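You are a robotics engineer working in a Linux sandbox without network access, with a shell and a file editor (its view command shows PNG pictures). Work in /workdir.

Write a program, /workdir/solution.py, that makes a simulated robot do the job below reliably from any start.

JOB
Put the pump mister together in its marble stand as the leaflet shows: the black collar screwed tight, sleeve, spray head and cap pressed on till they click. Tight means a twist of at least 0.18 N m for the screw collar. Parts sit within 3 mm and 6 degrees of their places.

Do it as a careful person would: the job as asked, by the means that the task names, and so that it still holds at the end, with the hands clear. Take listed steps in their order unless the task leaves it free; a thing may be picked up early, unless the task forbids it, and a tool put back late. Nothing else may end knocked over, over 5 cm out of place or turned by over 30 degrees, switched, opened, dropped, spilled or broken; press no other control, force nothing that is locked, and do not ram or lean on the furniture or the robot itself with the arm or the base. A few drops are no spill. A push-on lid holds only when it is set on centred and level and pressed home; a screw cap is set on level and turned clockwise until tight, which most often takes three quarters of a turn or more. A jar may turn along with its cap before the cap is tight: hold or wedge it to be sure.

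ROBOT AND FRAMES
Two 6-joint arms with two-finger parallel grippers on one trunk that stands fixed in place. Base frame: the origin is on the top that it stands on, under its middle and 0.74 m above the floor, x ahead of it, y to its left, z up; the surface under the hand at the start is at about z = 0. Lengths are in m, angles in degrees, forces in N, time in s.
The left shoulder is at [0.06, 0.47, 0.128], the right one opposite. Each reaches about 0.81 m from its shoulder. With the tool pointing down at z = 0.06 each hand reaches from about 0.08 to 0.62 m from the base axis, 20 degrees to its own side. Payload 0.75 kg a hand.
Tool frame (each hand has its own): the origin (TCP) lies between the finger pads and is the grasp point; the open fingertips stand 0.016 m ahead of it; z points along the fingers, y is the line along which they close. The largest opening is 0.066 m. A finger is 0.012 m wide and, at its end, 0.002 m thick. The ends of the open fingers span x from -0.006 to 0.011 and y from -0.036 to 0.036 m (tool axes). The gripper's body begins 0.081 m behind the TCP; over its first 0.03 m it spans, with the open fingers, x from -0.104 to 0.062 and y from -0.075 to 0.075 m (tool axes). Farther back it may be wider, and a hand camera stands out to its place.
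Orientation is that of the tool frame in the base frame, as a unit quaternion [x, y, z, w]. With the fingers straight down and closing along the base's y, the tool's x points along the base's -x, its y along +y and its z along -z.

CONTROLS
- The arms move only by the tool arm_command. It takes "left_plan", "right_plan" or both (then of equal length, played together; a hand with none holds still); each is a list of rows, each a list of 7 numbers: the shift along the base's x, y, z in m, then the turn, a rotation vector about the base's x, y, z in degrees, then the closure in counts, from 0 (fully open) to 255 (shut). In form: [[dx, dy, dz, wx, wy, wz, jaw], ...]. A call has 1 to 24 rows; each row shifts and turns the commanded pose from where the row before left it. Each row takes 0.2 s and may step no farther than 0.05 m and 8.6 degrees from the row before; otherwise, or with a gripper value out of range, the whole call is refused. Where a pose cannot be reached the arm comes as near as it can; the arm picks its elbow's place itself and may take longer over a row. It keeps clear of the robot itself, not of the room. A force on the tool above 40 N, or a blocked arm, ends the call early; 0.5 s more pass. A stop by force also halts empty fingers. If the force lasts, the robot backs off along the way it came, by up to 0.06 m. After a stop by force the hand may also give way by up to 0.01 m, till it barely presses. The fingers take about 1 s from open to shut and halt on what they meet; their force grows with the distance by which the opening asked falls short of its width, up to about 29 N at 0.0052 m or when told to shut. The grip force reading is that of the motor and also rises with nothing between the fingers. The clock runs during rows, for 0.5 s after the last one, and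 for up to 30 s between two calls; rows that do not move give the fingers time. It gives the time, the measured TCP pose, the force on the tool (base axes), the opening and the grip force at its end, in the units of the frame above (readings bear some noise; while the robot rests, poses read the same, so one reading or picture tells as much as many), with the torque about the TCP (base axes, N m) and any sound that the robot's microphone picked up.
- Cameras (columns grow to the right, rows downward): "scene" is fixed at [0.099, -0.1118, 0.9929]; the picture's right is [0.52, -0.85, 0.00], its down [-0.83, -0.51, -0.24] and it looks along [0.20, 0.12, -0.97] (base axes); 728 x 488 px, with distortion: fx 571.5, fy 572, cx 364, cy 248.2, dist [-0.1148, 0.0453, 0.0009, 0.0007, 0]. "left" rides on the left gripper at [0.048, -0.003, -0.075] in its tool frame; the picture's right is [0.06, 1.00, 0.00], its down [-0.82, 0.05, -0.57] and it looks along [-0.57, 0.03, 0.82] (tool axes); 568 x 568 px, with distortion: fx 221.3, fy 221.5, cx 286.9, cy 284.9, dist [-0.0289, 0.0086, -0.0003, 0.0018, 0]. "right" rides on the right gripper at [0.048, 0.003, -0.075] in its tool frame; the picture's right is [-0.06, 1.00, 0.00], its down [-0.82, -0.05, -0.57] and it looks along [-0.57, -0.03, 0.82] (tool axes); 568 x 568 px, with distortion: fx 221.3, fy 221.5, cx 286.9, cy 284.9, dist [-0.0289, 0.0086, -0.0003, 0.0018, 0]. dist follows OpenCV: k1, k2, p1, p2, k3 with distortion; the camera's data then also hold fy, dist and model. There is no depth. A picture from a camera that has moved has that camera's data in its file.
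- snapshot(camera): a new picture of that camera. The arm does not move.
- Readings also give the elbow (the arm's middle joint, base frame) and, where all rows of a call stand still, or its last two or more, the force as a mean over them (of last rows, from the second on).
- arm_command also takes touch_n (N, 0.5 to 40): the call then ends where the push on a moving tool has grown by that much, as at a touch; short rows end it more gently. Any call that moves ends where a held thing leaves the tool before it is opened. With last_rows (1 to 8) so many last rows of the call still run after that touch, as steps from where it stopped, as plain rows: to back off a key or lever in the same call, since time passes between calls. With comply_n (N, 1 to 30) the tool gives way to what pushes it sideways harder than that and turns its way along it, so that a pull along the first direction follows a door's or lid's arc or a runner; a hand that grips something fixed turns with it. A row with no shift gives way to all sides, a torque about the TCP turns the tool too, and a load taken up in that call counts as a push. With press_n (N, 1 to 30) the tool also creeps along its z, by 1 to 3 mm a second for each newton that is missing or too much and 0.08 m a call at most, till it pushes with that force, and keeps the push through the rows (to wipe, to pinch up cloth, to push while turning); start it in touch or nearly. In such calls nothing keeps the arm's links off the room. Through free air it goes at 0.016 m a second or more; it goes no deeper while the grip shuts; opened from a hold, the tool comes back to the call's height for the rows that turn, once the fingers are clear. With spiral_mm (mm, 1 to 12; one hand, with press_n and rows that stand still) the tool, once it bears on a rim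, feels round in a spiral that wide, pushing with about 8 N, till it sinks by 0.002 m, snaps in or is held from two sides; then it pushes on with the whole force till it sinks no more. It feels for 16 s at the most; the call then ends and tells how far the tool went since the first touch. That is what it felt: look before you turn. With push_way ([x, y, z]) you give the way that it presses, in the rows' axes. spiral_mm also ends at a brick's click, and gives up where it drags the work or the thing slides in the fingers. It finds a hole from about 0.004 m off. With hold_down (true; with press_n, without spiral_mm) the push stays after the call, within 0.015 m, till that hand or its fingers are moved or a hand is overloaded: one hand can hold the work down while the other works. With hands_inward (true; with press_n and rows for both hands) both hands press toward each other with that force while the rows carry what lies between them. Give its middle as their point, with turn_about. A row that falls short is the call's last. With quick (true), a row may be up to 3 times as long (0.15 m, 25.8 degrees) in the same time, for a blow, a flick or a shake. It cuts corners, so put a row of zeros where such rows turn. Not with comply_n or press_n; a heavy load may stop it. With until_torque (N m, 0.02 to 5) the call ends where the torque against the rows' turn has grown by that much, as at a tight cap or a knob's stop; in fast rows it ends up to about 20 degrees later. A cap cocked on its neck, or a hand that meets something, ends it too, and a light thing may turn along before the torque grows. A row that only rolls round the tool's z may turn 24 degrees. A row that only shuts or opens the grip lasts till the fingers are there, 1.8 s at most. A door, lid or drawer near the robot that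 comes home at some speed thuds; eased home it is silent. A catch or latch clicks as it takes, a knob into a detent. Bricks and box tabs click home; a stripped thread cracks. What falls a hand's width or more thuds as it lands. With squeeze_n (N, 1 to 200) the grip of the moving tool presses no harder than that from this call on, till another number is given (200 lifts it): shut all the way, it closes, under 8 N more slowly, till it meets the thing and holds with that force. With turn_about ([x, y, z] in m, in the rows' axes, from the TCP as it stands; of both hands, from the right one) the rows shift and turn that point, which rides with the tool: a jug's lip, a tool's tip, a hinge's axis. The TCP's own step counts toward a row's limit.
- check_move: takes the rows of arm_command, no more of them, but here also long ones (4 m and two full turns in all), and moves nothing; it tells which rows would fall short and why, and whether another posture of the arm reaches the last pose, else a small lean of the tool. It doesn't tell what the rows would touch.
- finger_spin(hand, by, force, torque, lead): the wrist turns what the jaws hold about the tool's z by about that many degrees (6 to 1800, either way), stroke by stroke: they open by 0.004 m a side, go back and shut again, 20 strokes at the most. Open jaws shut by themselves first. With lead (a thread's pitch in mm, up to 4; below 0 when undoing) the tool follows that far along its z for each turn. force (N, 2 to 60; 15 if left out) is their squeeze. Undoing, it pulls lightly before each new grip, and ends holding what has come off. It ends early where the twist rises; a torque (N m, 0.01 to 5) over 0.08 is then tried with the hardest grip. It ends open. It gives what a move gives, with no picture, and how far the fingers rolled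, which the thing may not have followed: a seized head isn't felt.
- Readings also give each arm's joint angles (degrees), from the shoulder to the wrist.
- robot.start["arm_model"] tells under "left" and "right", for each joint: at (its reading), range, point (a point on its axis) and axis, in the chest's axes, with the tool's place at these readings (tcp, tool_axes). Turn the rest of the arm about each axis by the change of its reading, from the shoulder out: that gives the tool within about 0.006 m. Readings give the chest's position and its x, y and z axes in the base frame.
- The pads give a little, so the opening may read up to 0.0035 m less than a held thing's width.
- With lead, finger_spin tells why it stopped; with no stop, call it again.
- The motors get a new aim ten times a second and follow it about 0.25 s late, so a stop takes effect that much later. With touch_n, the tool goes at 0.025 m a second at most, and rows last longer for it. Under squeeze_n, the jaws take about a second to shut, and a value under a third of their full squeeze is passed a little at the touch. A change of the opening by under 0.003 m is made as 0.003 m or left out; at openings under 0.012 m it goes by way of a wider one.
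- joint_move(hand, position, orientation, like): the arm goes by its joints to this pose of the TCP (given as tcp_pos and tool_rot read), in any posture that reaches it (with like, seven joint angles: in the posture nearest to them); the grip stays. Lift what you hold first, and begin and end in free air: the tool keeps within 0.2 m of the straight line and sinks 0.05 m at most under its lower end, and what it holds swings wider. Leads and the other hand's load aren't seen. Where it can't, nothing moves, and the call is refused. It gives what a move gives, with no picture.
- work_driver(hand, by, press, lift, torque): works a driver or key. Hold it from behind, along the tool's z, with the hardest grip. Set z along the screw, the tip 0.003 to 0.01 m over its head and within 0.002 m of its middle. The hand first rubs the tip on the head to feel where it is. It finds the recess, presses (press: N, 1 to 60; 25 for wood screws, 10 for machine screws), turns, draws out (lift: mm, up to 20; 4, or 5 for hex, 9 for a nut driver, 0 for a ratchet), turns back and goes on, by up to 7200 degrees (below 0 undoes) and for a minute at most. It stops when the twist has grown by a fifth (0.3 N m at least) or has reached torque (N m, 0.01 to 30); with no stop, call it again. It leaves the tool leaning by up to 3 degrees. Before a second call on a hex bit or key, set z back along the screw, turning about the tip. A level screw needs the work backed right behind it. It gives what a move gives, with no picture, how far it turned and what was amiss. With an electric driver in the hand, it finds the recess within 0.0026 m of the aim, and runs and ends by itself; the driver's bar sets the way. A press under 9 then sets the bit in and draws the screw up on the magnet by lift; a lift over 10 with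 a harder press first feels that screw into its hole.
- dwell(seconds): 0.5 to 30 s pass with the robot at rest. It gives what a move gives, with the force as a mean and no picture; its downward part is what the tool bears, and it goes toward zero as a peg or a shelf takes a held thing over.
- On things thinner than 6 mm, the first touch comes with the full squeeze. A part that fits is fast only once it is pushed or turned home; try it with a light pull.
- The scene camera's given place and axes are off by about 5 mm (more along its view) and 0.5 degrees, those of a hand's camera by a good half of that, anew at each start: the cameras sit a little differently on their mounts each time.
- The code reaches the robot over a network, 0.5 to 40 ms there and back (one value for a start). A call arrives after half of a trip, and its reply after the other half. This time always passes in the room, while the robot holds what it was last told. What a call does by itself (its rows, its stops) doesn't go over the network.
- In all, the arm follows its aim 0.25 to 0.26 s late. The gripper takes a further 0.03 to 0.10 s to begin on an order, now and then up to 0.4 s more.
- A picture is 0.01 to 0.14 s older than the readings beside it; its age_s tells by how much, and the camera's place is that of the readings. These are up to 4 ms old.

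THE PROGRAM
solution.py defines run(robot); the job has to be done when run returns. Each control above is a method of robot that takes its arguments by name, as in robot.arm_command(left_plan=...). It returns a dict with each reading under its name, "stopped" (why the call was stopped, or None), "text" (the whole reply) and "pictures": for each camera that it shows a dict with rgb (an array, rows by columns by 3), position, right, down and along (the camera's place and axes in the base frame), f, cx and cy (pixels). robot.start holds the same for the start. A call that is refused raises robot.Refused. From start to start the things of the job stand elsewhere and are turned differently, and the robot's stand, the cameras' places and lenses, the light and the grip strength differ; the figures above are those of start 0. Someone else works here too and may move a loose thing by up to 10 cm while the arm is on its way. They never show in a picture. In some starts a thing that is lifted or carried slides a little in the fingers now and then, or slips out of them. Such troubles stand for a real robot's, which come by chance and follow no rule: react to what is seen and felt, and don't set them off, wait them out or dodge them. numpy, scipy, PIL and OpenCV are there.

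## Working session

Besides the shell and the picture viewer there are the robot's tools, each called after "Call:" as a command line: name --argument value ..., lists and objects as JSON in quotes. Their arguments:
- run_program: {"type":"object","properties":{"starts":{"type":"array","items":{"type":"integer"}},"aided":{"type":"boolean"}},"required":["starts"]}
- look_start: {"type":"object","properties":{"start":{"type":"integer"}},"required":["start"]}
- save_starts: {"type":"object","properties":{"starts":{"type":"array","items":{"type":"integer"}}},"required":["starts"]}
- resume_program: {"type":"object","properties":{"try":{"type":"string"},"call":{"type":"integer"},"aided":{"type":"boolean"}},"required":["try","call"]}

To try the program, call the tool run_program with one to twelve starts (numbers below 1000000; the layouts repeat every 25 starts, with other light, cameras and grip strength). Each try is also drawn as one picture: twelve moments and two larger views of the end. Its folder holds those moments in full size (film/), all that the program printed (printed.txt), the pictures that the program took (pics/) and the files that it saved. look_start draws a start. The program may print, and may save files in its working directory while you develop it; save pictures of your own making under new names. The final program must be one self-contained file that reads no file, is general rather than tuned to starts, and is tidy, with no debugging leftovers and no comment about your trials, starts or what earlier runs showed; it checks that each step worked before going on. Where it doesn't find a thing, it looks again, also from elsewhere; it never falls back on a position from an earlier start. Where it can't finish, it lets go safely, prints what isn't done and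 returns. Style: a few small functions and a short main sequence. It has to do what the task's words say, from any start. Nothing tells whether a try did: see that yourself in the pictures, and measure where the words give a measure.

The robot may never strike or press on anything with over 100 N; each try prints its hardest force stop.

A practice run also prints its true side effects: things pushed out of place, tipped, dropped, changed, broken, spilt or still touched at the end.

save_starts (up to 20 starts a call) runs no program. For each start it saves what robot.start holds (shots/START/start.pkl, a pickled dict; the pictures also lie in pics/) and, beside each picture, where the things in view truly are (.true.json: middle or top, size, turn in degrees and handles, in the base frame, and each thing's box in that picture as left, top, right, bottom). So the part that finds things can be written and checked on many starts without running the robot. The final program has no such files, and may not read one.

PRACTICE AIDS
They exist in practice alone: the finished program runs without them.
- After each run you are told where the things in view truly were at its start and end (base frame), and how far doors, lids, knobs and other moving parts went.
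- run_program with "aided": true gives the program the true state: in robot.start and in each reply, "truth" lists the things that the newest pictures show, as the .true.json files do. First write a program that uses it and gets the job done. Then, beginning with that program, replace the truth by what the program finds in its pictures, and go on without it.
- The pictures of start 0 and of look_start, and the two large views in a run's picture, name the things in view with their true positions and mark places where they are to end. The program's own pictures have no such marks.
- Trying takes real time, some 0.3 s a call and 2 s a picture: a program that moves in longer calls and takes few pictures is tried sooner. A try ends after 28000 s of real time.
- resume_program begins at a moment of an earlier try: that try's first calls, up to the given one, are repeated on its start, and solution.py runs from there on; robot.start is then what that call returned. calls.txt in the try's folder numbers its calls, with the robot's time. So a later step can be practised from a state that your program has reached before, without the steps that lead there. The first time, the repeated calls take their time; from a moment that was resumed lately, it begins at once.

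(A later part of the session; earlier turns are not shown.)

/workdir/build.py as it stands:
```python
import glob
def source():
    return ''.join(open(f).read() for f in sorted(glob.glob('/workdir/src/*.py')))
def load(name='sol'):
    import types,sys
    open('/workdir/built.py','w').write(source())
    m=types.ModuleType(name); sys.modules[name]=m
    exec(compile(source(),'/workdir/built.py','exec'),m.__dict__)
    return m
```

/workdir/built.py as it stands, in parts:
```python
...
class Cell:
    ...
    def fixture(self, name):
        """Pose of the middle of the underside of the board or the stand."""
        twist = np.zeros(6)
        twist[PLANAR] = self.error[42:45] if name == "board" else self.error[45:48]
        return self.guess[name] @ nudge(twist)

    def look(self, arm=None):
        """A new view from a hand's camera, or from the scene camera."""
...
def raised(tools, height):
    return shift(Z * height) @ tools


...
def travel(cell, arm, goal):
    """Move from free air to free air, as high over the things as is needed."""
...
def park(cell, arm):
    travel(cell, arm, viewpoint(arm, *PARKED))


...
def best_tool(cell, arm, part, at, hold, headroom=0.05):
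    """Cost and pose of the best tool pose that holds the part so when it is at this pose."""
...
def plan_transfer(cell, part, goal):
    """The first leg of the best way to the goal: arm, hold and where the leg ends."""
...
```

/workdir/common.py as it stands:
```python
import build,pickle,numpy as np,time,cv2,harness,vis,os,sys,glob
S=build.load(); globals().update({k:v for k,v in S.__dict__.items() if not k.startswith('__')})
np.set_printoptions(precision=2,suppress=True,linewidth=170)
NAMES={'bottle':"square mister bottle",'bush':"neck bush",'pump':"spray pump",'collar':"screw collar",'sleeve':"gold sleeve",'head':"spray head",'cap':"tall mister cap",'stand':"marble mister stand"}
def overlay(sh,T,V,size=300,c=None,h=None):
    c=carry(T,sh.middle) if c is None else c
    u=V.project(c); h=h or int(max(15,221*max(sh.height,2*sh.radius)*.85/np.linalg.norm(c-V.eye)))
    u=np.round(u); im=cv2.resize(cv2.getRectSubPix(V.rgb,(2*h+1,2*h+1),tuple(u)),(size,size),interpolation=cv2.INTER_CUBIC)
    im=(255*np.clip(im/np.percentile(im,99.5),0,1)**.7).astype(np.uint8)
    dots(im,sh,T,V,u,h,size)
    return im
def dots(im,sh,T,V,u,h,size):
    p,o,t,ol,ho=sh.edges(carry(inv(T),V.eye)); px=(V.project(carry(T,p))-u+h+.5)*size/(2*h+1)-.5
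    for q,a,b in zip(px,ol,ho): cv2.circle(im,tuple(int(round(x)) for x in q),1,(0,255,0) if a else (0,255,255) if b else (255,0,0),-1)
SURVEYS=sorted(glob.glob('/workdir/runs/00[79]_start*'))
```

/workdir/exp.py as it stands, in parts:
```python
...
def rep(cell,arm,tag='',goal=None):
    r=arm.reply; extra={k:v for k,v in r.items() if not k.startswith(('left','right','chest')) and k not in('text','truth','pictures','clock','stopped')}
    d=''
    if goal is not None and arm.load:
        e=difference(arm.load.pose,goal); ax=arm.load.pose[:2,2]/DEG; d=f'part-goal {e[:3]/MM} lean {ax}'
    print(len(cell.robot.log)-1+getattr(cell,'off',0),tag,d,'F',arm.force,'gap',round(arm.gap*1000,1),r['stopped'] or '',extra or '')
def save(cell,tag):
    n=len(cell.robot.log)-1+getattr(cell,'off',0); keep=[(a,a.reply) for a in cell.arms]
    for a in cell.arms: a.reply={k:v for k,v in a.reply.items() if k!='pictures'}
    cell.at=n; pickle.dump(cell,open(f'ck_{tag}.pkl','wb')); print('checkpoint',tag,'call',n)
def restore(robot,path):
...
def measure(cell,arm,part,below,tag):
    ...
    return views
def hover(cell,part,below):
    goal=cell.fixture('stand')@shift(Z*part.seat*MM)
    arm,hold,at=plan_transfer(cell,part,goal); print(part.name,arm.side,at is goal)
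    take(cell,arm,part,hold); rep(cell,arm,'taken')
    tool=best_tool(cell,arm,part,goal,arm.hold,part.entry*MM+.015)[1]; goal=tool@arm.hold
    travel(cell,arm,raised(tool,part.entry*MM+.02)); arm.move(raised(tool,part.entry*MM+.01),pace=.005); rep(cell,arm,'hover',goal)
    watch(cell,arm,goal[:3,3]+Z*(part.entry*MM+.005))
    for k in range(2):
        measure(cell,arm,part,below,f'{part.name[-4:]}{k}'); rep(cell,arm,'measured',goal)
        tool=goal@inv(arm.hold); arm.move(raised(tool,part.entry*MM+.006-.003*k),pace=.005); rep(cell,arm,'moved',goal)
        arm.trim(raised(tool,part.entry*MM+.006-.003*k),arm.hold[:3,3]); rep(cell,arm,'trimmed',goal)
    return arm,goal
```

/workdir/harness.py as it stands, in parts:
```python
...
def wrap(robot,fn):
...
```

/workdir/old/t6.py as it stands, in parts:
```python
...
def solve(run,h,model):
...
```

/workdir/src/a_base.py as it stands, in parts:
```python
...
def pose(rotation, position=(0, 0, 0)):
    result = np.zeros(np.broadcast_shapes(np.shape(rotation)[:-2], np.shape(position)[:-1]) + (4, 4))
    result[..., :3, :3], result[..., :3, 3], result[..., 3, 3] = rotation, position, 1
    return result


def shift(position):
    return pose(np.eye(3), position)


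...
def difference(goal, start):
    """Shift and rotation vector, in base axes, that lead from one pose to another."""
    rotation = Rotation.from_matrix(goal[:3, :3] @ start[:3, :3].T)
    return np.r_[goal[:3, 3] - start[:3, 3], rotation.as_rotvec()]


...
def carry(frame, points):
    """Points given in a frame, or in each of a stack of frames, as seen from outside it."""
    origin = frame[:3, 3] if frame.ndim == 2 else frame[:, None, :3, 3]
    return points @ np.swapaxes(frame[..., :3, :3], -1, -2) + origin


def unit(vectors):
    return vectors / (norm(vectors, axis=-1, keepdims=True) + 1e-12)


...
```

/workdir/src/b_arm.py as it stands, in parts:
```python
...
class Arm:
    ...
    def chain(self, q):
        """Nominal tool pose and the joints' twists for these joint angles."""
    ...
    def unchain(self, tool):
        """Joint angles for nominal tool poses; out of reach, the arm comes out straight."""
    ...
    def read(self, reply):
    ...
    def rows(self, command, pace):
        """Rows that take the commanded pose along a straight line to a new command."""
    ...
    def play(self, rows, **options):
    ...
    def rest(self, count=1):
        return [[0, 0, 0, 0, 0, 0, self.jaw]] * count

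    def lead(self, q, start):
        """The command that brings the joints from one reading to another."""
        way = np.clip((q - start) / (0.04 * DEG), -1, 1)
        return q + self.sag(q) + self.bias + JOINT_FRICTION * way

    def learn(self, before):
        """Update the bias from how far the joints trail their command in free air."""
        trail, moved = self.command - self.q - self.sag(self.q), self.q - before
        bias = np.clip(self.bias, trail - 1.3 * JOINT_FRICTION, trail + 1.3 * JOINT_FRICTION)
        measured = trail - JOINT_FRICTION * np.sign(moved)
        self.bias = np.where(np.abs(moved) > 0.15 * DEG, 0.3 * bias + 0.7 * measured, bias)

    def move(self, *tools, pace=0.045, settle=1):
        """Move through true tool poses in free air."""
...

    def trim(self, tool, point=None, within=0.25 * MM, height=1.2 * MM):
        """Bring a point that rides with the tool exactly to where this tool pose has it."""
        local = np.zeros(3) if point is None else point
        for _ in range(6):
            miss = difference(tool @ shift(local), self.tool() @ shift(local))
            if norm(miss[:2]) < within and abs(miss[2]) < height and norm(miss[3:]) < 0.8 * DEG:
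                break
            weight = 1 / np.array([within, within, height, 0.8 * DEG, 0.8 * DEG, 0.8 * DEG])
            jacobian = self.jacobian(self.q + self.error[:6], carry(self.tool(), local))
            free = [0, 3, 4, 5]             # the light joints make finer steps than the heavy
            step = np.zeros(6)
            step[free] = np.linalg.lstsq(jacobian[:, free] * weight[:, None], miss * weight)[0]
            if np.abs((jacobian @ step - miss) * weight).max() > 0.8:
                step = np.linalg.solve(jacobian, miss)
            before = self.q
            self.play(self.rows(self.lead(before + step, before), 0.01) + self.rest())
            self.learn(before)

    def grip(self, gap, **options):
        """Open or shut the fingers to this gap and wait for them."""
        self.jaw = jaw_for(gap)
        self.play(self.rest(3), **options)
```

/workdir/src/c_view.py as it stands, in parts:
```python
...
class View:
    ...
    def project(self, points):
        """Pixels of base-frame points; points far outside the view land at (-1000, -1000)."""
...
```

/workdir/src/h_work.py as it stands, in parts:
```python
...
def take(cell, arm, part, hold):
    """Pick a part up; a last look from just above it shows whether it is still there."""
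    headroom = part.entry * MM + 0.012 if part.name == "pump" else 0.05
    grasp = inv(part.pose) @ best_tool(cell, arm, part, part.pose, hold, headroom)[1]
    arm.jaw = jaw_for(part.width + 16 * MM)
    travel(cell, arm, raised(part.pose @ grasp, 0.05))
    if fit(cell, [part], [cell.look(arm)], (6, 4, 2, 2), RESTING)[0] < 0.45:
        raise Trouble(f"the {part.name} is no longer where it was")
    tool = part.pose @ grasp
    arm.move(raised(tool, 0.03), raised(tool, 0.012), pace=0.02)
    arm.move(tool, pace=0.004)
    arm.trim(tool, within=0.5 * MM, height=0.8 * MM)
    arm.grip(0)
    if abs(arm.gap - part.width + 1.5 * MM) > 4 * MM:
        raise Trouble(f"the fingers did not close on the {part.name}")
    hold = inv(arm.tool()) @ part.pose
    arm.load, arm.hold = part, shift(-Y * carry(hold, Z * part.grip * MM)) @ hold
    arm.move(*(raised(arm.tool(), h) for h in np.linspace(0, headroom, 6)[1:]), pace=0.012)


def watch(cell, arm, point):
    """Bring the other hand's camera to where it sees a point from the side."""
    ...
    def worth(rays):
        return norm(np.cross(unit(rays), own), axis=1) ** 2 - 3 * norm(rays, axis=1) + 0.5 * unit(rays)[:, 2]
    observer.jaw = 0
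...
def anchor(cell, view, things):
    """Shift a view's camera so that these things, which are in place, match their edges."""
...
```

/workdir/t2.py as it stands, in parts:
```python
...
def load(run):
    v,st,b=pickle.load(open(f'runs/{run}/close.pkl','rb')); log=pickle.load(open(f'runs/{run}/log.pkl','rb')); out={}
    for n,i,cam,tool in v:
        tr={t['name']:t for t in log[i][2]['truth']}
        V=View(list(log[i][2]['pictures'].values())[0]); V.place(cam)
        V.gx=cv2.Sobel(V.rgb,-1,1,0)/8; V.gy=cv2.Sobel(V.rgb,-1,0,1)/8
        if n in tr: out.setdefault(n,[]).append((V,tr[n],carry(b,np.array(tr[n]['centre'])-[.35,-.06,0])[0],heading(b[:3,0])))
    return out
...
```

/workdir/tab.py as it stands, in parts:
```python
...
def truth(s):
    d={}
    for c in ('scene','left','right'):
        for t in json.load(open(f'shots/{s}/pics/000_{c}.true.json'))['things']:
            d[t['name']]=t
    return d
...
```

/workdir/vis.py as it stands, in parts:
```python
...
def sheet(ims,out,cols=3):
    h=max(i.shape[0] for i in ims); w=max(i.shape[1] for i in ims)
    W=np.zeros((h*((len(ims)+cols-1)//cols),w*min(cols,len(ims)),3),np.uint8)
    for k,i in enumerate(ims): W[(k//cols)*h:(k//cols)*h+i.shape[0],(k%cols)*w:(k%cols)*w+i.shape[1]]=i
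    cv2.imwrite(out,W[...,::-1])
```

View /workdir/runs/011_start5/m_ttle1.png

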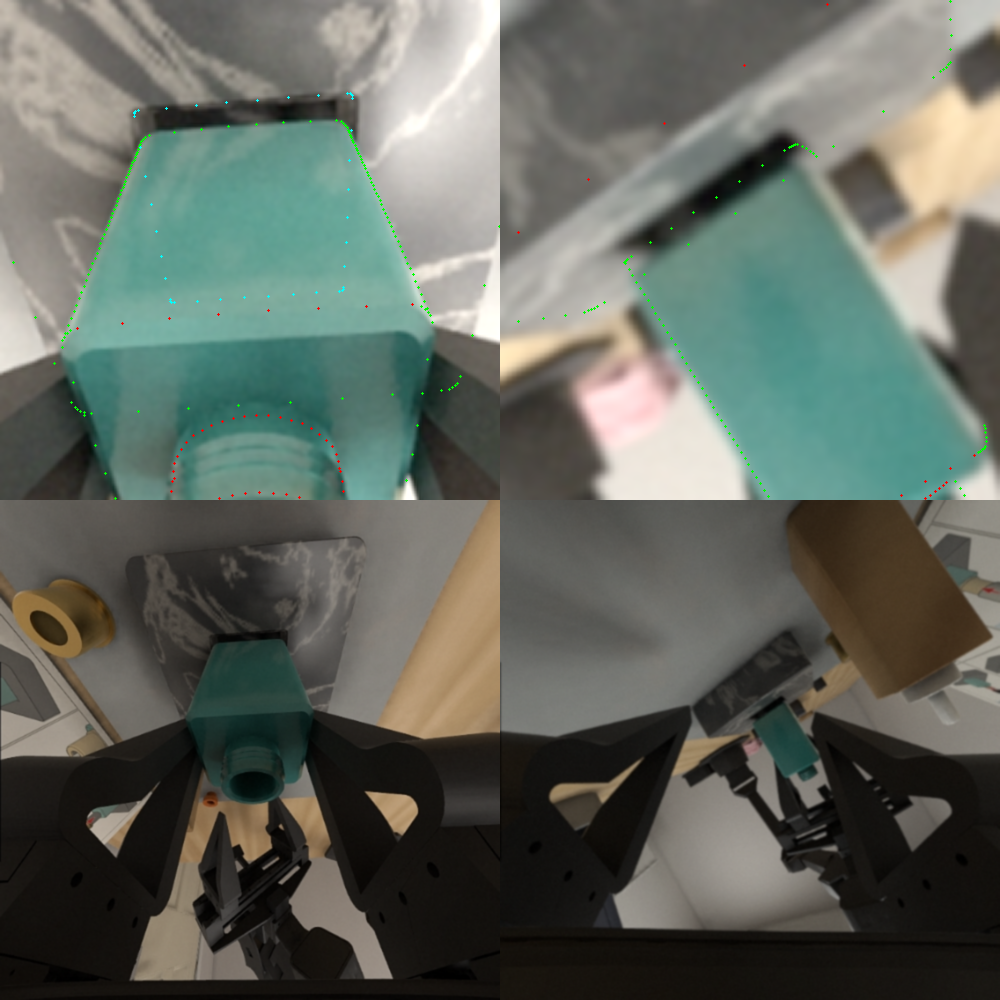

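```bash
cd /workdir; cat runs/011_start5/dev.txt; ls runs runs/011_start5; cat shots/5/pics/*scene.true.json | python3 -c "
import json,sys
d=json.load(sys.stdin)
for t in (d if isinstance(d,list) else d.get('things',d)): print(t)
"; cat vis.py
```

```text
bottle right True
46 taken  F [-2.  -6.6 -3.3] gap 42.8  
48 hover part-goal [-0.52  0.05 32.56] lean [ 0.04 -0.27] F [4.2 4.8 2.5] gap 42.8  
   measured 0.65 [-0.69 -0.97  0.09] [ 0.08 -0.2  -0.12] anchor [(np.float64(0.66), array([ 0.17,  0.48, -0.36])), (np.float64(0.43), array([-1.34,  1.31, -1.18]))]
52 measured part-goal [-1.21 -0.92 32.65] lean [-0.16 -0.35] F [4.2 4.8 2.5] gap 42.8  
53 moved part-goal [ 0.1   0.77 35.35] lean [-0.13 -0.44] F [-7.  -7.6 -2. ] gap 42.8  
59 trimmed part-goal [-0.36  0.31 29.48] lean [-0.01 -0.2 ] F [-2.2 -2.9 -1. ] gap 42.8  
   measured 0.56 [0.55 0.63 1.65] [ 0.17 -0.1   0.14] anchor [(np.float64(0.62), array([ 0.18,  0.46, -0.28])), (np.float64(0.36), array([-1.07,  0.4 ,  0.65]))]
61 measured part-goal [ 0.19  0.93 31.13] lean [-0.11 -0.36] F [-2.2 -2.9 -1. ] gap 42.8  
62 moved part-goal [ 0.76  0.09 24.67] lean [-0.19  0.05] F [0.  1.2 3.5] gap 42.8  
68 trimmed part-goal [ 0.64 -0.01 26.36] lean [-0.17  0.05] F [ 1.  -0.2 -1.5] gap 42.8  
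checkpoint hover call 68
69 h=23 part-goal [-0.52 -0.38 21.79] lean [0.07 0.12] F [-0.6 -0.2  3.6] gap 42.8  
70 h=20 part-goal [-0.5  -0.17 19.11] lean [0.23 0.1 ] F [1.9 1.6 2.9] gap 42.8  
71 h=17 part-goal [-0.53 -0.3  16.6 ] lean [0.07 0.12] F [2.3 2.8 3.4] gap 42.8  
72 h=14 part-goal [-0.62 -0.41 14.6 ] lean [0.14 0.03] F [1.3 2.  3.8] gap 42.8  
73 h=11 part-goal [-0.62 -0.49 10.62] lean [0.14 0.19] F [0.6 1.9 3.6] gap 42.8  
74 h=8 part-goal [-0.74 -0.43  8.41] lean [0.14 0.03] F [1.1 2.3 3.7] gap 42.8  
75 h=5 part-goal [-0.47 -0.45  6.1 ] lean [-0.02  0.04] F [2.3 2.  3.6] gap 42.8  
76 h=2 part-goal [-0.55 -0.34  2.12] lean [0.14 0.03] F [0.2 1.8 4. ] gap 42.8  
77 h=-1 part-goal [-0.08  0.31  1.8 ] lean [-0.03 -0.12] F [ 2.5  2.7 11.3] gap 42.8  
78 h=-4 part-goal [0.12 0.39 1.68] lean [-0.12 -0.2 ] F [ 0.  -1.2 15.2] gap 42.8  
79 h=-7 part-goal [0.25 0.55 1.38] lean [-0.15 -0.36] F [-0.8 -1.5 17.4] gap 42.8  
checkpoint down call 79
80 open  F [1.3 1.9 3. ] gap 58.0  
(np.float64(0.7337392777905571), np.float64(80.14935453678842)) [ 0.39  0.38  2.45  5.95 -7.56 -4.31] {'name': 'square mister bottle', 'centre': [0.34, -0.059, 0.069], 'size': [0.044, 0.044, 0.087], 'yaw': 180.0, 'tilt': 0, 'foot_top_z': [0.025, 0.112]}
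checkpoint bottle call 83
calls 48 real 82
runs:
003_start14
004_start5
005_start5
006_start5
006_start6
006_start7
007_start0
007_start11
007_start3
008_start0
008_start11
009_start14
009_start16
009_start23
009_start29
009_start33
009_start7
009_start9
010_start0
010_start5
011_start5

runs/011_start5:
calls.txt
ck_bottle.pkl
ck_down.pkl
ck_hover.pkl
dev.txt
film
film.png
log.pkl
m_ttle0.png
m_ttle1.png
pics
printed.txt
solution.py
{'name': 'square mister bottle', 'centre': [0.21, 0.079, 0.056], 'size': [0.044, 0.044, 0.087], 'yaw': -145.0, 'tilt': 0, 'foot_top_z': [0.012, 0.099], 'box': [260, 272, 296, 315]}
{'name': 'neck bush', 'centre': [0.415, 0.145, 0.02], 'size': [0.023, 0.023, 0.016], 'yaw': -156.0, 'tilt': 0, 'foot_top_z': [0.012, 0.028], 'box': [285, 187, 292, 199]}
{'name': 'spray pump', 'centre': [0.425, 0.065, 0.07], 'size': [0.02, 0.02, 0.104], 'yaw': 90.0, 'tilt': 0, 'foot_top_z': [0.018, 0.122], 'box': [318, 170, 329, 183]}
{'name': 'screw collar', 'centre': [0.433, -0.341, 0.015], 'size': [0.029, 0.029, 0.03], 'yaw': 27.0, 'tilt': 0, 'foot_top_z': [0.0, 0.03], 'box': [526, 242, 546, 263]}
{'name': 'gold sleeve', 'centre': [0.457, -0.094, 0.03], 'size': [0.04, 0.04, 0.036], 'yaw': 138.0, 'tilt': 0, 'foot_top_z': [0.012, 0.048], 'box': [401, 191, 422, 218]}
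{'name': 'spray head', 'centre': [0.291, -0.321, 0.008], 'size': [0.015, 0.015, 0.016], 'yaw': -127.0, 'tilt': 0, 'foot_top_z': [0.0, 0.016], 'box': [505, 316, 516, 326]}
{'name': 'tall mister cap', 'centre': [0.323, -0.172, 0.041], 'size': [0.04, 0.04, 0.057], 'yaw': -153.0, 'tilt': 0, 'foot_top_z': [0.012, 0.069], 'box': [422, 260, 449, 292]}
{'name': 'marble mister stand', 'centre': [0.34, -0.06, 0.03], 'size': [0.12, 0.12, 0.036], 'yaw': -90.0, 'tilt': 0, 'foot_top_z': [0.012, 0.048], 'box': [336, 213, 417, 294]}
{'name': 'mister work board', 'centre': [0.35, -0.06, 0.049], 'size': [0.46, 0.29, 0.098], 'yaw': -90.0, 'tilt': 0, 'foot_top_z': [0.0, 0.098], 'box': [236, 164, 513, 362]}
{'name': 'mister leaflet', 'centre': [0.61, -0.06, 0.133], 'size': [0.42, 0.193, 0.265], 'yaw': -90.0, 'tilt': 0, 'foot_top_z': [0.0, 0.265], 'box': [301, 4, 558, 209]}
{'name': 'black sock tray', 'centre': [0.285, -0.525, 0.018], 'size': [0.19, 0.18, 0.035], 'yaw': -90.0, 'tilt': 0, 'foot_top_z': [0.0, 0.035], 'box': [562, 292, 679, 412]}
import numpy as np, cv2, pickle
from scipy.spatial.transform import Rotation as Rot
class Cam:
    def __init__(s,p):
        s.rgb=p['rgb']; s.f=np.array([p['f'],p.get('fy',p['f'])]); s.c=np.array([p['cx'],p['cy']]); s.k=np.array(p.get('dist',np.zeros(5)))
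        M=np.c_[p['right'],p['down'],p['along']]
        s.R=Rot.from_matrix(M).as_matrix(); s.t=np.array(p['position'],float)
    def proj(s,P,R=None,t=None):
        R=s.R if R is None else R; t=s.t if t is None else t
        q=(np.asarray(P)-t)@R
        z=np.maximum(q[...,2],1e-4)
        x=q[...,0]/z; y=q[...,1]/z
        r2=np.minimum(x*x+y*y,4.0); k=s.k
        g=1+k[0]*r2+k[1]*r2*r2+k[4]*r2**3
        return np.stack([x*g+2*k[2]*x*y+k[3]*(r2+2*x*x), y*g+k[2]*(r2+2*y*y)+2*k[3]*x*y],-1)*s.f+s.c
    def ray(s,uv):
        K=np.array([[s.f[0],0,s.c[0]],[0,s.f[1],s.c[1]],[0,0,1]])
        n=cv2.undistortPointsIter(np.asarray(uv,float).reshape(-1,1,2),K,s.k,None,None,(3,20,1e-8)).reshape(-1,2)
        d=np.c_[n,np.ones(len(n))]@s.R.T
        return d/np.linalg.norm(d,axis=1,keepdims=True)
    def onz(s,uv,z):
        d=s.ray(uv); return s.t+d*((z-s.t[2])/d[:,2])[:,None]
def rect(cx,cy,sx,sy,z,n=60):
    c=np.array([[-1,-1],[1,-1],[1,1],[-1,1],[-1,-1]])*[sx/2,sy/2]+[cx,cy]
    P=np.concatenate([np.linspace(c[i],c[i+1],n) for i in range(4)])
    return np.c_[P,np.full(len(P),z)]
def circ(cx,cy,r,z,n=48):
    a=np.linspace(0,2*np.pi,n); return np.c_[cx+r*np.cos(a),cy+r*np.sin(a),np.full(n,z)]
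def pics(run):
    log=pickle.load(open(run+'/log.pkl','rb')); out=[]; last=None
    for i,(n,kw,r) in enumerate(log):
        if 'left_tcp_pos' in r: last=r
        for c,p in (r.get('pictures') or {}).items(): out.append((i,c,p,last))
    return out
def draw(im,cam,P,col=(255,0,0),sc=1):
    uv=cam.proj(P); z=((P-cam.t)@cam.R)[:,2]
    for (u,v),zz in zip(uv,z):
        if zz>0.01 and abs(u)<3000 and abs(v)<3000: cv2.circle(im,(int(round((u+.5)*sc-.5)),int(round((v+.5)*sc-.5))),1 if sc>1 else 0,col,-1)
def sheet(ims,out,cols=3):
    h=max(i.shape[0] for i in ims); w=max(i.shape[1] for i in ims)
    W=np.zeros((h*((len(ims)+cols-1)//cols),w*min(cols,len(ims)),3),np.uint8)
    for k,i in enumerate(ims): W[(k//cols)*h:(k//cols)*h+i.shape[0],(k%cols)*w:(k%cols)*w+i.shape[1]]=i
    cv2.imwrite(out,W[...,::-1])
```

```bash
cd /workdir; ls v pics | head -60; ls start0/pics
```

```text
pics:

v:
008_start0.png
008_start11.png
a.png
b.png
scenes0.png
scenes1.png
scenes2.png
scenes3.png
scenes4.png
000_left.json
000_left.png
000_right.json
000_right.png
000_scene.json
000_scene.png
```

View /workdir/start0/pics/000_scene.png

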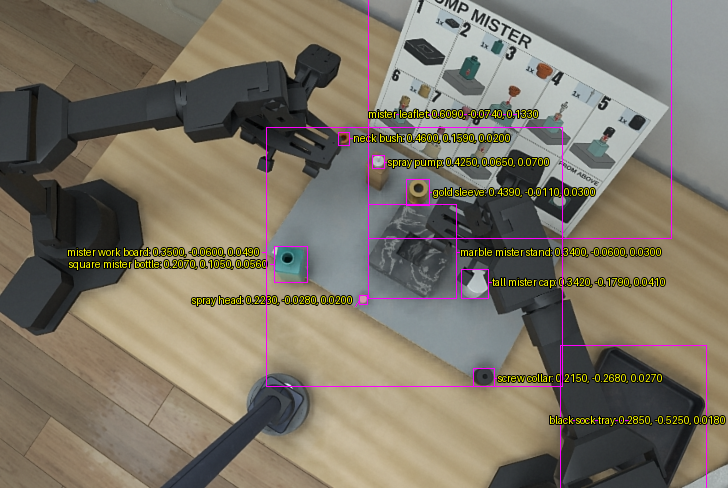

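```bash
cd /workdir; tail -5 runs/011_start5/calls.txt | cut -c1-200; head -3 runs/011_start5/calls.txt | cut -c1-200
python3 - <<'E'
import re
s=open('src/b_arm.py').read()
old=s[s.index("    def trim(self"):s.index("    def grip(self")]
new='''    def steer(self, tool, point, drop):
        """Rows for a step down that keeps a riding point over its place at this tool pose."""
        miss = difference(tool @ shift(point), self.tool() @ shift(point)) * (1, 1, 0, 1, 1, 1)
        jacobian = self.jacobian(self.q + self.error[:6], carry(self.tool(), point))
        step = np.linalg.solve(jacobian, np.r_[-drop * Z, 0, 0, 0] + 0.3 * miss)
        light = [0, 3, 4, 5]                # these joints make finer steps than the heavy ones
        weight = np.array([4 / MM, 4 / MM, 1 / MM, 1 / DEG, 1 / DEG, 1 / DEG])
        step[light] += np.linalg.lstsq(jacobian[:, light] * weight[:, None], 0.6 * miss * weight)[0]
        return self.rows(self.lead(self.q + step, self.q), 0.004) + self.rest()

    def sink(self, tool, point, height):
        """Come down in free air, step by step, to a height over a tool pose."""
        for _ in range(25):
            way = carry(self.tool(), point)[2] - carry(tool, point)[2] - height
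            if way < 0.6 * MM:
                break
            before = self.q
            self.play(self.steer(tool, point, np.clip(0.55 * way, min(way, 2 * MM), 12 * MM)))
            self.learn(before)

'''
s=s.replace(old,new); open('src/b_arm.py','w').write(s)
s=open('src/h_work.py').read()
s=s.replace('''    arm.move(raised(tool, 0.03), raised(tool, 0.012), pace=0.02)
    arm.move(tool, pace=0.004)
    arm.trim(tool, within=0.5 * MM, height=0.8 * MM)
''','''    arm.sink(tool, 0 * Z, 0)
''')
s=s.replace("** 2 - 3 * norm(rays, axis=1) + 0.5 * unit(rays)[:, 2]","** 2 - 6 * norm(rays, axis=1) + 0.3 * unit(rays)[:, 2]")
open('src/h_work.py','w').write(s)
s=open('exp.py').read()
s=s[:s.index("def hover(")]+'''def hover(cell,part,below):
    goal=cell.fixture('stand')@shift(Z*part.seat*MM)
    arm,hold,at=plan_transfer(cell,part,goal); print(part.name,arm.side,at is goal,'pitch',np.arccos(-hold[2,2])/DEG)
    take(cell,arm,part,hold); rep(cell,arm,'taken')
    tool=best_tool(cell,arm,part,goal,arm.hold,part.entry*MM+.015)[1]; goal=tool@arm.hold
    travel(cell,arm,raised(tool,part.entry*MM+.025)); rep(cell,arm,'hover',goal)
    watch(cell,arm,goal[:3,3]+Z*(part.entry*MM+.003))
    for k,h in enumerate((12,5)):
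        arm.sink(goal@inv(arm.hold),arm.hold[:3,3],(part.entry+h)*MM); rep(cell,arm,'sunk',goal)
        measure(cell,arm,part,below,f'{part.name[-4:]}{k}'); rep(cell,arm,'measured',goal)
    return arm,goal
def tr(robot,*names):
    for n in names:
        t=robot.truth[NAMES[n]]; print('   truth',n,t['centre'],t['foot_top_z'],'tilt',t['tilt'],'yaw',t['yaw'])
def down(cell,arm,goal,limit,step=2,most=60,lowest=-30):
    for k in range(most):
        before=arm.q; arm.play(arm.steer(goal@inv(arm.hold),arm.hold[:3,3],step*MM)); rep(cell,arm,'down',goal)
        if arm.force[2]>7 or arm.load.pose[2,3]-goal[2,3]<lowest*MM: break
        if abs(arm.force[:2]).max()<7: arm.learn(before)
    while arm.force[2]<limit and k<most:
        k+=1; c=arm.command+np.linalg.solve(arm.jacobian(arm.q),np.r_[-step*MM*Z,0,0,0]); arm.play(arm.rows(c,.004)+arm.rest()); rep(cell,arm,'push',goal)
def leave(cell,arm,part,gap=10):
    arm.load=None; arm.grip(part.width+gap*MM); rep(cell,arm,'open')
    arm.move(raised(arm.tool(),.02),raised(arm.tool(),.04),raised(arm.tool(),.06))
def inspect(cell,part,below,tag):
    vs=[cell.look(a) for a in cell.arms]; before=part.pose
    sh=[round(anchor(cell,v,below),2) for v in vs]
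    s=fit(cell,[part],vs,(8,6,4,2,2)); print('   inspected',s,sh,difference(part.pose,before)[:3]/MM,'pose',part.pose[:3,3]/MM,'lean',part.pose[:2,2]/DEG)
    ims=[]
    for v in vs:
        c=carry(part.pose,Z*max(part.shape.height-.015,0)); u=np.round(v.project(c)); h=int(221*max(.03,part.shape.radius*2.6)/norm(c-v.eye))
        im=overlay(part.shape,part.pose,v,500,c,h)
        for t in below: dots(im,t.shape,t.pose,v,u,h,500)
        ims+=[im]
    vis.sheet(ims,f'i_{tag}.png',2)
'''
open('exp.py','w').write(s)
E
cat > solution.py <<'E'
import sys; sys.path.insert(0,'/workdir')
from exp import *
def main(robot):
    cell,parts=restore(robot,'/workdir/runs/011_start5/ck_bottle.pkl')
    for a in cell.arms[::-1]: park(cell,a)
    part=parts[1]; below=[parts[0]]
    arm,goal=hover(cell,part,below); save(cell,'hover'); tr(robot,'bush','bottle')
    down(cell,arm,goal,20); save(cell,'down')
    leave(cell,arm,part); inspect(cell,part,below,'bush'); tr(robot,'bush','bottle'); save(cell,'bush')
def run(robot): harness.wrap(robot,main)
E
```

```text
79 107.9 s arm_command
80 109.2 s arm_command
81 110.3 s arm_command
82 110.3 s snapshot
83 110.3 s snapshot
1 3.4 s arm_command
2 6.1 s arm_command
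3 6.1 s snapshot
```

Call:
resume_program --try "011_start5" --call 83 --aided true

```text
start 5: the program ran to its end; ended at 179 s after 46 calls; force stops 0; side effects: none; picture: runs/012_start5/film.png
truly, at the start (base frame, m): square mister bottle middle [0.21, 0.079, 0.056], turned -145.0 degrees; neck bush middle [0.415, 0.145, 0.02], turned -156.0 degrees; spray pump middle [0.425, 0.065, 0.07], turned 90.0 degrees; screw collar middle [0.433, -0.341, 0.015], turned 27.0 degrees; gold sleeve middle [0.457, -0.094, 0.03], turned 138.0 degrees; spray head middle [0.291, -0.321, 0.008], turned -127.0 degrees; tall mister cap middle [0.323, -0.172, 0.041], turned -153.0 degrees; marble mister stand middle [0.34, -0.06, 0.03], turned -90.0 degrees; mister work board middle [0.35, -0.06, 0.049], turned -90.0 degrees; mister leaflet middle [0.61, -0.06, 0.133], turned -90.0 degrees; black sock tray middle [0.285, -0.525, 0.018], turned -90.0 degrees
truly, at the end (base frame, m): square mister bottle middle [0.34, -0.06, 0.069], turned 179.0 degrees; neck bush middle [0.34, -0.06, 0.111], turned -175.0 degrees; spray pump middle [0.425, 0.065, 0.07], turned 90.0 degrees; screw collar middle [0.433, -0.341, 0.015], turned 27.0 degrees; gold sleeve middle [0.457, -0.094, 0.03], turned 138.0 degrees; spray head middle [0.291, -0.321, 0.008], turned -127.0 degrees; tall mister cap middle [0.323, -0.172, 0.041], turned -153.0 degrees; marble mister stand middle [0.34, -0.06, 0.03], turned -90.0 degrees; mister work board middle [0.35, -0.06, 0.049], turned -90.0 degrees; mister leaflet middle [0.61, -0.06, 0.133], turned -90.0 degrees; black sock tray middle [0.285, -0.525, 0.018], turned -90.0 degrees
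```

```bash
cd /workdir; cat runs/012_start5/dev.txt; python3 -c "
import cv2,vis
a=cv2.imread('runs/012_start5/m_bush1.png')[:500];b=cv2.imread('runs/012_start5/i_bush.png')
import numpy as np
cv2.imwrite('v/a.png',np.r_[a,b])"
```

```text
neck bush left True pitch 20.000000000000046
98 taken  F [ 1.2 -1.  -5. ] gap 21.2  
99 hover part-goal [-3.03  0.56 35.97] lean [0.17 0.05] F [-5.7  9.3 -3.2] gap 21.2  
103 sunk part-goal [-0.36  0.15 19.93] lean [-0.1   0.01] F [ 5.6 -8.4  1.2] gap 21.2  
   measured 0.71 [-0.02 -0.04  0.56] [0.89 2.   0.02] anchor [(np.float64(0.56), array([ 0.5 , -0.92, -1.2 ])), (np.float64(0.78), array([-0.22,  0.86,  1.38]))]
105 measured part-goal [-0.38  0.12 20.49] lean [ 1.9  -0.87] F [ 5.6 -8.4  1.2] gap 21.2  
108 sunk part-goal [-0.16  0.13 12.4 ] lean [ 0.06 -0.73] F [  7.6 -14.9   1.4] gap 21.2  
   measured 0.65 [-0.56 -0.16 -0.14] [0.07 1.04 0.03] anchor [(np.float64(0.55), array([ 0.17, -0.74, -0.61])), (np.float64(0.81), array([-0.39,  0.77,  1.52]))]
110 measured part-goal [-0.72 -0.03 12.27] lean [ 1.1 -0.8] F [  7.6 -14.9   1.4] gap 21.2  
checkpoint hover call 110
   truth bush [0.34, -0.059, 0.124] [0.116, 0.133] tilt 3 yaw -173.0
   truth bottle [0.34, -0.059, 0.069] [0.025, 0.112] tilt 0 yaw 180.0
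111 down part-goal [-1.07  0.15 11.42] lean [ 0.51 -0.43] F [  7.6 -14.2   0.9] gap 21.2  
112 down part-goal [-1.06  0.15 11.82] lean [ 0.51 -0.43] F [ 4.  -7.8 -0.2] gap 21.2  
113 down part-goal [-0.94  0.02 11.84] lean [ 0.41 -0.37] F [ 4.  -6.6 -0.1] gap 21.2  
114 down part-goal [ 0.91 -0.52 10.4 ] lean [-0.1   0.08] F [  7.5 -13.4   1.1] gap 21.2  
115 down part-goal [-0.24 -0.76  5.64] lean [-0.3   0.25] F [ 5.4 -8.5  0.5] gap 21.2  
116 down part-goal [-0.16 -2.2   3.29] lean [-0.39  0.5 ] F [ 3.7 -7.3  5.7] gap 21.2  
117 down part-goal [-0.69 -1.17  2.67] lean [-0.29  0.44] F [-0.5  0.4  2.7] gap 21.2  
118 down part-goal [-0.4  -1.71  2.6 ] lean [-0.38  0.76] F [-3.4  5.6  8.1] gap 21.2  
119 push part-goal [-0.21 -2.08  2.52] lean [-0.41  0.93] F [ 1.4 -3.4 13.5] gap 21.2  
120 push part-goal [-0.22 -2.29  2.42] lean [-0.41  0.93] F [ 0.3 -1.4 13.8] gap 21.2  
121 push part-goal [ 0.   -2.69  2.47] lean [-0.54  1.15] F [ 0.  -1.5 16.7] gap 21.4  
122 push part-goal [ 0.29 -3.26  2.48] lean [-0.57  1.3 ] F [ 0.4 -0.7 16.6] gap 21.4  
123 push part-goal [ 0.31 -3.57  2.53] lean [-0.72  1.53] F [-1.3 -0.2 17.4] gap 21.4  
124 push part-goal [ 0.2  -4.14  2.56] lean [-0.75  1.7 ] F [-1.   0.1 19. ] gap 21.4  
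125 push part-goal [ 0.33 -4.48  2.62] lean [-1.    1.97] F [-1.1  0.4 20.8] gap 21.4  
checkpoint down call 125
126 open  F [ 2.  -5.1 12.5] gap 32.4  
   inspected (np.float64(0.8478945989745517), np.float64(45.20922534756539)) [np.float64(0.58), np.float64(0.69)] [-0.04  4.41 -3.44] pose [339.57 -59.92 103.18] lean [-0.07  0.47]
   truth bush [0.34, -0.06, 0.111] [0.103, 0.119] tilt 0 yaw -175.0
   truth bottle [0.34, -0.06, 0.069] [0.025, 0.112] tilt 0 yaw 179.0
checkpoint bush call 129
calls 47 real 66
```

View /workdir/v/a.png

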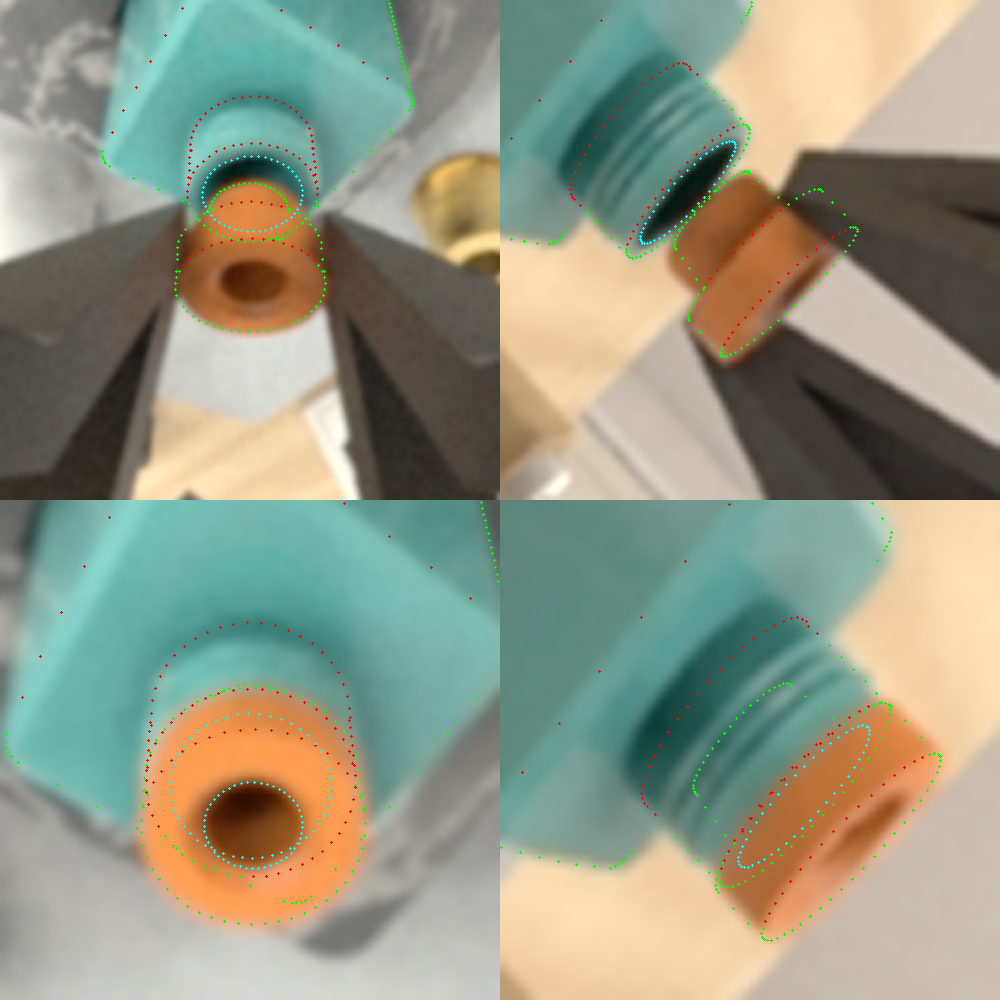

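```bash
cd /workdir; cat > t8.py <<'E'
from common import *
def logs(*runs):
    out=[]
    for r,n in runs:
        l=pickle.load(open(f'runs/{r}/log.pkl','rb')); l=l if not out else l[1:]
        out+=l; out=out[:n+1] if n else out
    return out
def track(log):
    class R: start=log[0][2]
    arms=[Arm(R,'left'),Arm(R,'right')]; cmd={a:a.chain(a.q)[0] for a in arms}; rec={a.side:[] for a in arms}
    for i,(n,kw,r) in enumerate(log):
        if n!='arm_command': continue
        for a in arms:
            rows=kw.get(a.side+'_plan')
            if rows is None: continue
            for row in rows:
                T=cmd[a]; cmd[a]=pose(Rotation.from_rotvec(np.array(row[3:6])*DEG).as_matrix()@T[:3,:3],T[:3,3]+row[:3])
            q0=a.q; a.read(r); w=np.r_[r[a.side+'_ft_force'],r[a.side+'_ft_torque']]
            rec[a.side].append((i,a.q,a.unchain(cmd[a]),a.jacobian(a.q).T@w,a.sag(a.q),q0))
    return arms,rec
if __name__=='__main__':
    log=logs(('010_start5',36),('011_start5',83),('012_start5',0))
    arms,rec=track(log)
    for side in rec:
        I,Q,C,T,Sg,Q0=map(np.array,zip(*rec[side]))
        for j in range(6):
            A=np.c_[-T[:,j],Sg[:,j],np.ones(len(I))]; y=(C-Q)[:,j]
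            x=np.linalg.lstsq(A,y)[0]; print(side,j,'deg/Nm',round(x[0]/DEG,3),'kp',round(1/x[0],1),'sag',round(x[1],2),'const',round(x[2]/DEG,2),'res',round(np.std(y-A@x)/DEG,3))
    I,Q,C,T,Sg,Q0=map(np.array,zip(*rec['left']))
    for k in range(len(I)):
        if I[k]>=88: print(I[k],'dq',(Q[k]-Q0[k])/DEG,'trail',(C[k]-Q[k]-Sg[k])/DEG,'tau',-T[k])
E
python3 t8.py
```

```text
left 0 deg/Nm 0.206 kp 278.1 sag 0.0 const -0.25 res 0.306
left 1 deg/Nm 0.215 kp 267.0 sag 1.17 const 1.01 res 0.683
left 2 deg/Nm 0.123 kp 466.5 sag 7.75 const 3.22 res 0.646
left 3 deg/Nm 1.983 kp 28.9 sag 9.02 const 1.13 res 0.687
left 4 deg/Nm 0.055 kp 1037.6 sag -7.59 const -1.0 res 0.638
left 5 deg/Nm -0.815 kp -70.3 sag 0.0 const -0.67 res 0.855
right 0 deg/Nm 0.014 kp 4218.4 sag 0.0 const 0.5 res 0.262
right 1 deg/Nm 0.187 kp 306.7 sag 0.99 const 0.18 res 0.491
right 2 deg/Nm 0.111 kp 514.7 sag 6.68 const 3.68 res 0.358
right 3 deg/Nm -0.869 kp -65.9 sag -6.05 const -0.62 res 0.373
right 4 deg/Nm 0.111 kp 514.1 sag 1.85 const -0.64 res 0.468
right 5 deg/Nm 1.443 kp 39.7 sag 0.0 const 0.77 res 0.41
88 dq [  9.32  50.95 -21.91  -0.55 -48.77   0.28] trail [ 0.05  1.7  -1.04  1.43 -0.17 -0.76] tau [ 0.24 -0.33 -2.49 -0.05 -1.6  -0.03]
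90 dq [ 0.36  1.18  1.09 -0.14 -2.41  1.12] trail [-0.29  1.65 -0.12  1.61 -0.03 -1.37] tau [ 0.2   1.23  0.7  -0.02  0.18 -0.05]
91 dq [-0.08  1.07  0.86 -0.01 -1.69 -0.  ] trail [-0.65  1.71 -0.06  1.91 -0.38 -2.35] tau [ 0.16  1.62  1.74  0.02  0.5  -0.04]
92 dq [-0.35  1.08  0.71  0.26 -1.82 -1.19] trail [-0.46  1.77  0.04  1.75 -0.73 -1.83] tau [-0.2   1.28  1.18 -0.09  0.26 -0.04]
93 dq [ 0.09  0.43  0.8  -0.09 -1.69  0.35] trail [-0.23  1.91 -0.37  1.53 -0.19 -1.56] tau [-0.06  1.19  0.66 -0.05 -0.03 -0.02]
94 dq [ 0.06  0.24  0.08 -0.16 -0.46  0.18] trail [-0.31  1.95 -0.27  1.66 -0.25 -1.67] tau [ 0.38  1.67  1.53 -0.01  0.34 -0.09]
95 dq [-0.01  0.22  0.06 -0.01 -0.27  0.  ] trail [-0.43  1.95 -0.29  1.94 -0.1  -2.01] tau [ 0.03  1.39  1.42 -0.01  0.38 -0.02]
96 dq [ 0.05  0.31 -0.08 -0.03  0.5   0.02] trail [-0.44  1.77 -0.46  1.94 -0.2  -1.98] tau [ 0.01  0.4  -0.75 -0.02 -0.41 -0.02]
97 dq [-0.02 -0.02  0.1   0.21 -0.14 -0.06] trail [-0.41  1.79 -0.56  1.73 -0.07 -1.93] tau [ 0.33  0.54 -0.2   0.15 -0.2   0.04]
98 dq [-0.   -4.58 -3.63  0.    7.76  0.03] trail [-0.39  0.41 -1.12  1.47  0.34 -1.42] tau [-0.02 -2.17 -1.04 -0.07  0.12 -0.03]
99 dq [-20.21  20.63 -49.18   0.66  29.09  -2.42] trail [-0.14  1.96 -1.48  1.22  0.4  -0.44] tau [ 0.42 -1.64 -3.14  0.04 -2.38 -0.04]
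102 dq [ 0.33  0.19  1.08  0.1  -1.67  0.43] trail [-0.11  1.01  0.21  1.24 -0.27 -0.5 ] tau [-0.07  1.68  2.24 -0.07  1.29 -0.01]
103 dq [-0.23  0.01  1.65  0.22 -1.36 -0.64] trail [-0.22  0.8  -0.61  1.03  0.42 -0.49] tau [-0.53  0.39  2.17 -0.09  1.83 -0.  ]
106 dq [-0.31 -0.18  1.26  1.08 -1.31 -0.47] trail [-0.35 -0.27  0.19  1.27 -0.25 -0.47] tau [-0.06  0.13  3.3   0.07  3.04  0.04]
107 dq [-0.09 -0.56  1.49  0.18 -1.48  0.2 ] trail [-0.38 -0.08 -0.11  1.4  -0.   -0.3 ] tau [-0.71  0.84  3.8  -0.16  3.07  0.02]
108 dq [-0.15 -0.2   0.74  0.42 -0.71 -0.08] trail [-0.24 -0.15 -0.09  1.12 -0.06 -0.75] tau [0.23 0.51 3.66 0.12 3.06 0.01]
111 dq [-0.16 -0.65  1.46  0.43 -1.4  -0.2 ] trail [-0.29  0.21 -0.53  1.48  0.25 -0.95] tau [0.04 0.21 3.39 0.06 2.87 0.  ]
112 dq [ 0.   -0.01 -0.07 -0.    0.07  0.  ] trail [-0.26 -0.21  0.58  1.55 -0.9  -1.05] tau [ 0.08 -0.25  1.63  0.09  1.56  0.04]
113 dq [-0.02 -0.04  0.1   0.07 -0.15 -0.04] trail [-0.24 -0.18  0.41  1.48 -0.67 -1.01] tau [-0.24 -0.2   1.45  0.    1.36  0.03]
114 dq [-0.02 -0.19  0.79  0.49 -1.19 -0.61] trail [-0.18 -0.01  0.02  1.23 -0.16 -0.64] tau [-0.17  0.35  3.34  0.01  2.73  0.05]
115 dq [-0.09 -0.23  1.38 -0.01 -1.41  0.3 ] trail [-0.13  0.59 -0.78  1.12  0.57 -0.7 ] tau [-0.42  0.43  2.45 -0.19  2.05 -0.02]
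116 dq [-0.08  0.15  0.26  0.12 -0.66 -0.39] trail [ 0.14  1.13  0.06  1.02 -0.01 -0.77] tau [0.12 3.21 3.68 0.06 1.76 0.01]
117 dq [ 0.03 -0.19  0.42 -0.07 -0.14  0.04] trail [ 0.09  1.44 -0.08  1.18  0.15 -0.53] tau [ 0.09  1.81  1.09 -0.04  0.3   0.03]
118 dq [ 0.04 -0.13  0.32 -0.11 -0.52  0.12] trail [ 0.13  2.54 -0.28  1.22  0.58 -0.59] tau [ 0.25  4.99  1.82  0.09 -0.41 -0.02]
119 dq [ 0.01 -0.04  0.12 -0.02 -0.25 -0.09] trail [ 0.12  2.63 -0.11  1.25  0.49 -0.52] tau [ 0.26  7.8   5.61  0.08  1.47 -0.01]
120 dq [-0.01  0.05 -0.06  0.    0.01 -0.01] trail [ 0.13  2.64  0.24  1.26  0.13 -0.53] tau [0.25 8.03 5.28 0.08 1.12 0.01]
121 dq [-0.   -0.1   0.24  0.03 -0.39 -0.02] trail [ 0.14  2.8   0.29  1.23  0.18 -0.53] tau [ 0.44  9.68  6.29  0.12  1.26 -0.  ]
122 dq [ 0.02  0.02 -0.   -0.05 -0.18  0.03] trail [ 0.12  2.83  0.58  1.29  0.01 -0.57] tau [-0.02  9.63  6.15 -0.07  1.17  0.  ]
123 dq [-0.01 -0.16  0.35  0.02 -0.46  0.03] trail [ 0.13  3.04  0.53  1.27  0.12 -0.62] tau [ 0.76 10.08  6.17  0.13  0.99 -0.04]
124 dq [-0.03 -0.03  0.09 -0.   -0.23 -0.13] trail [ 0.16  3.12  0.72  1.29  0.01 -0.51] tau [ 0.47 11.04  6.76  0.07  1.11  0.02]
125 dq [-0.02 -0.21  0.46  0.07 -0.6   0.11] trail [ 0.18  3.39  0.56  1.22  0.27 -0.63] tau [ 0.43 12.16  7.44  0.06  1.26  0.02]
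126 dq [ 0.22  0.85  0.65 -0.22 -0.53 -0.1 ] trail [-0.04  2.54 -0.1   1.44  0.79 -0.53] tau [0.4  7.32 5.7  0.24 1.76 0.05]
127 dq [  0.14   0.12 -10.29  -0.54  10.41   1.01] trail [-0.24  1.42 -1.02  1.37  0.62 -0.68] tau [ 0.74 -1.95 -3.41  0.21 -2.27  0.01]
```

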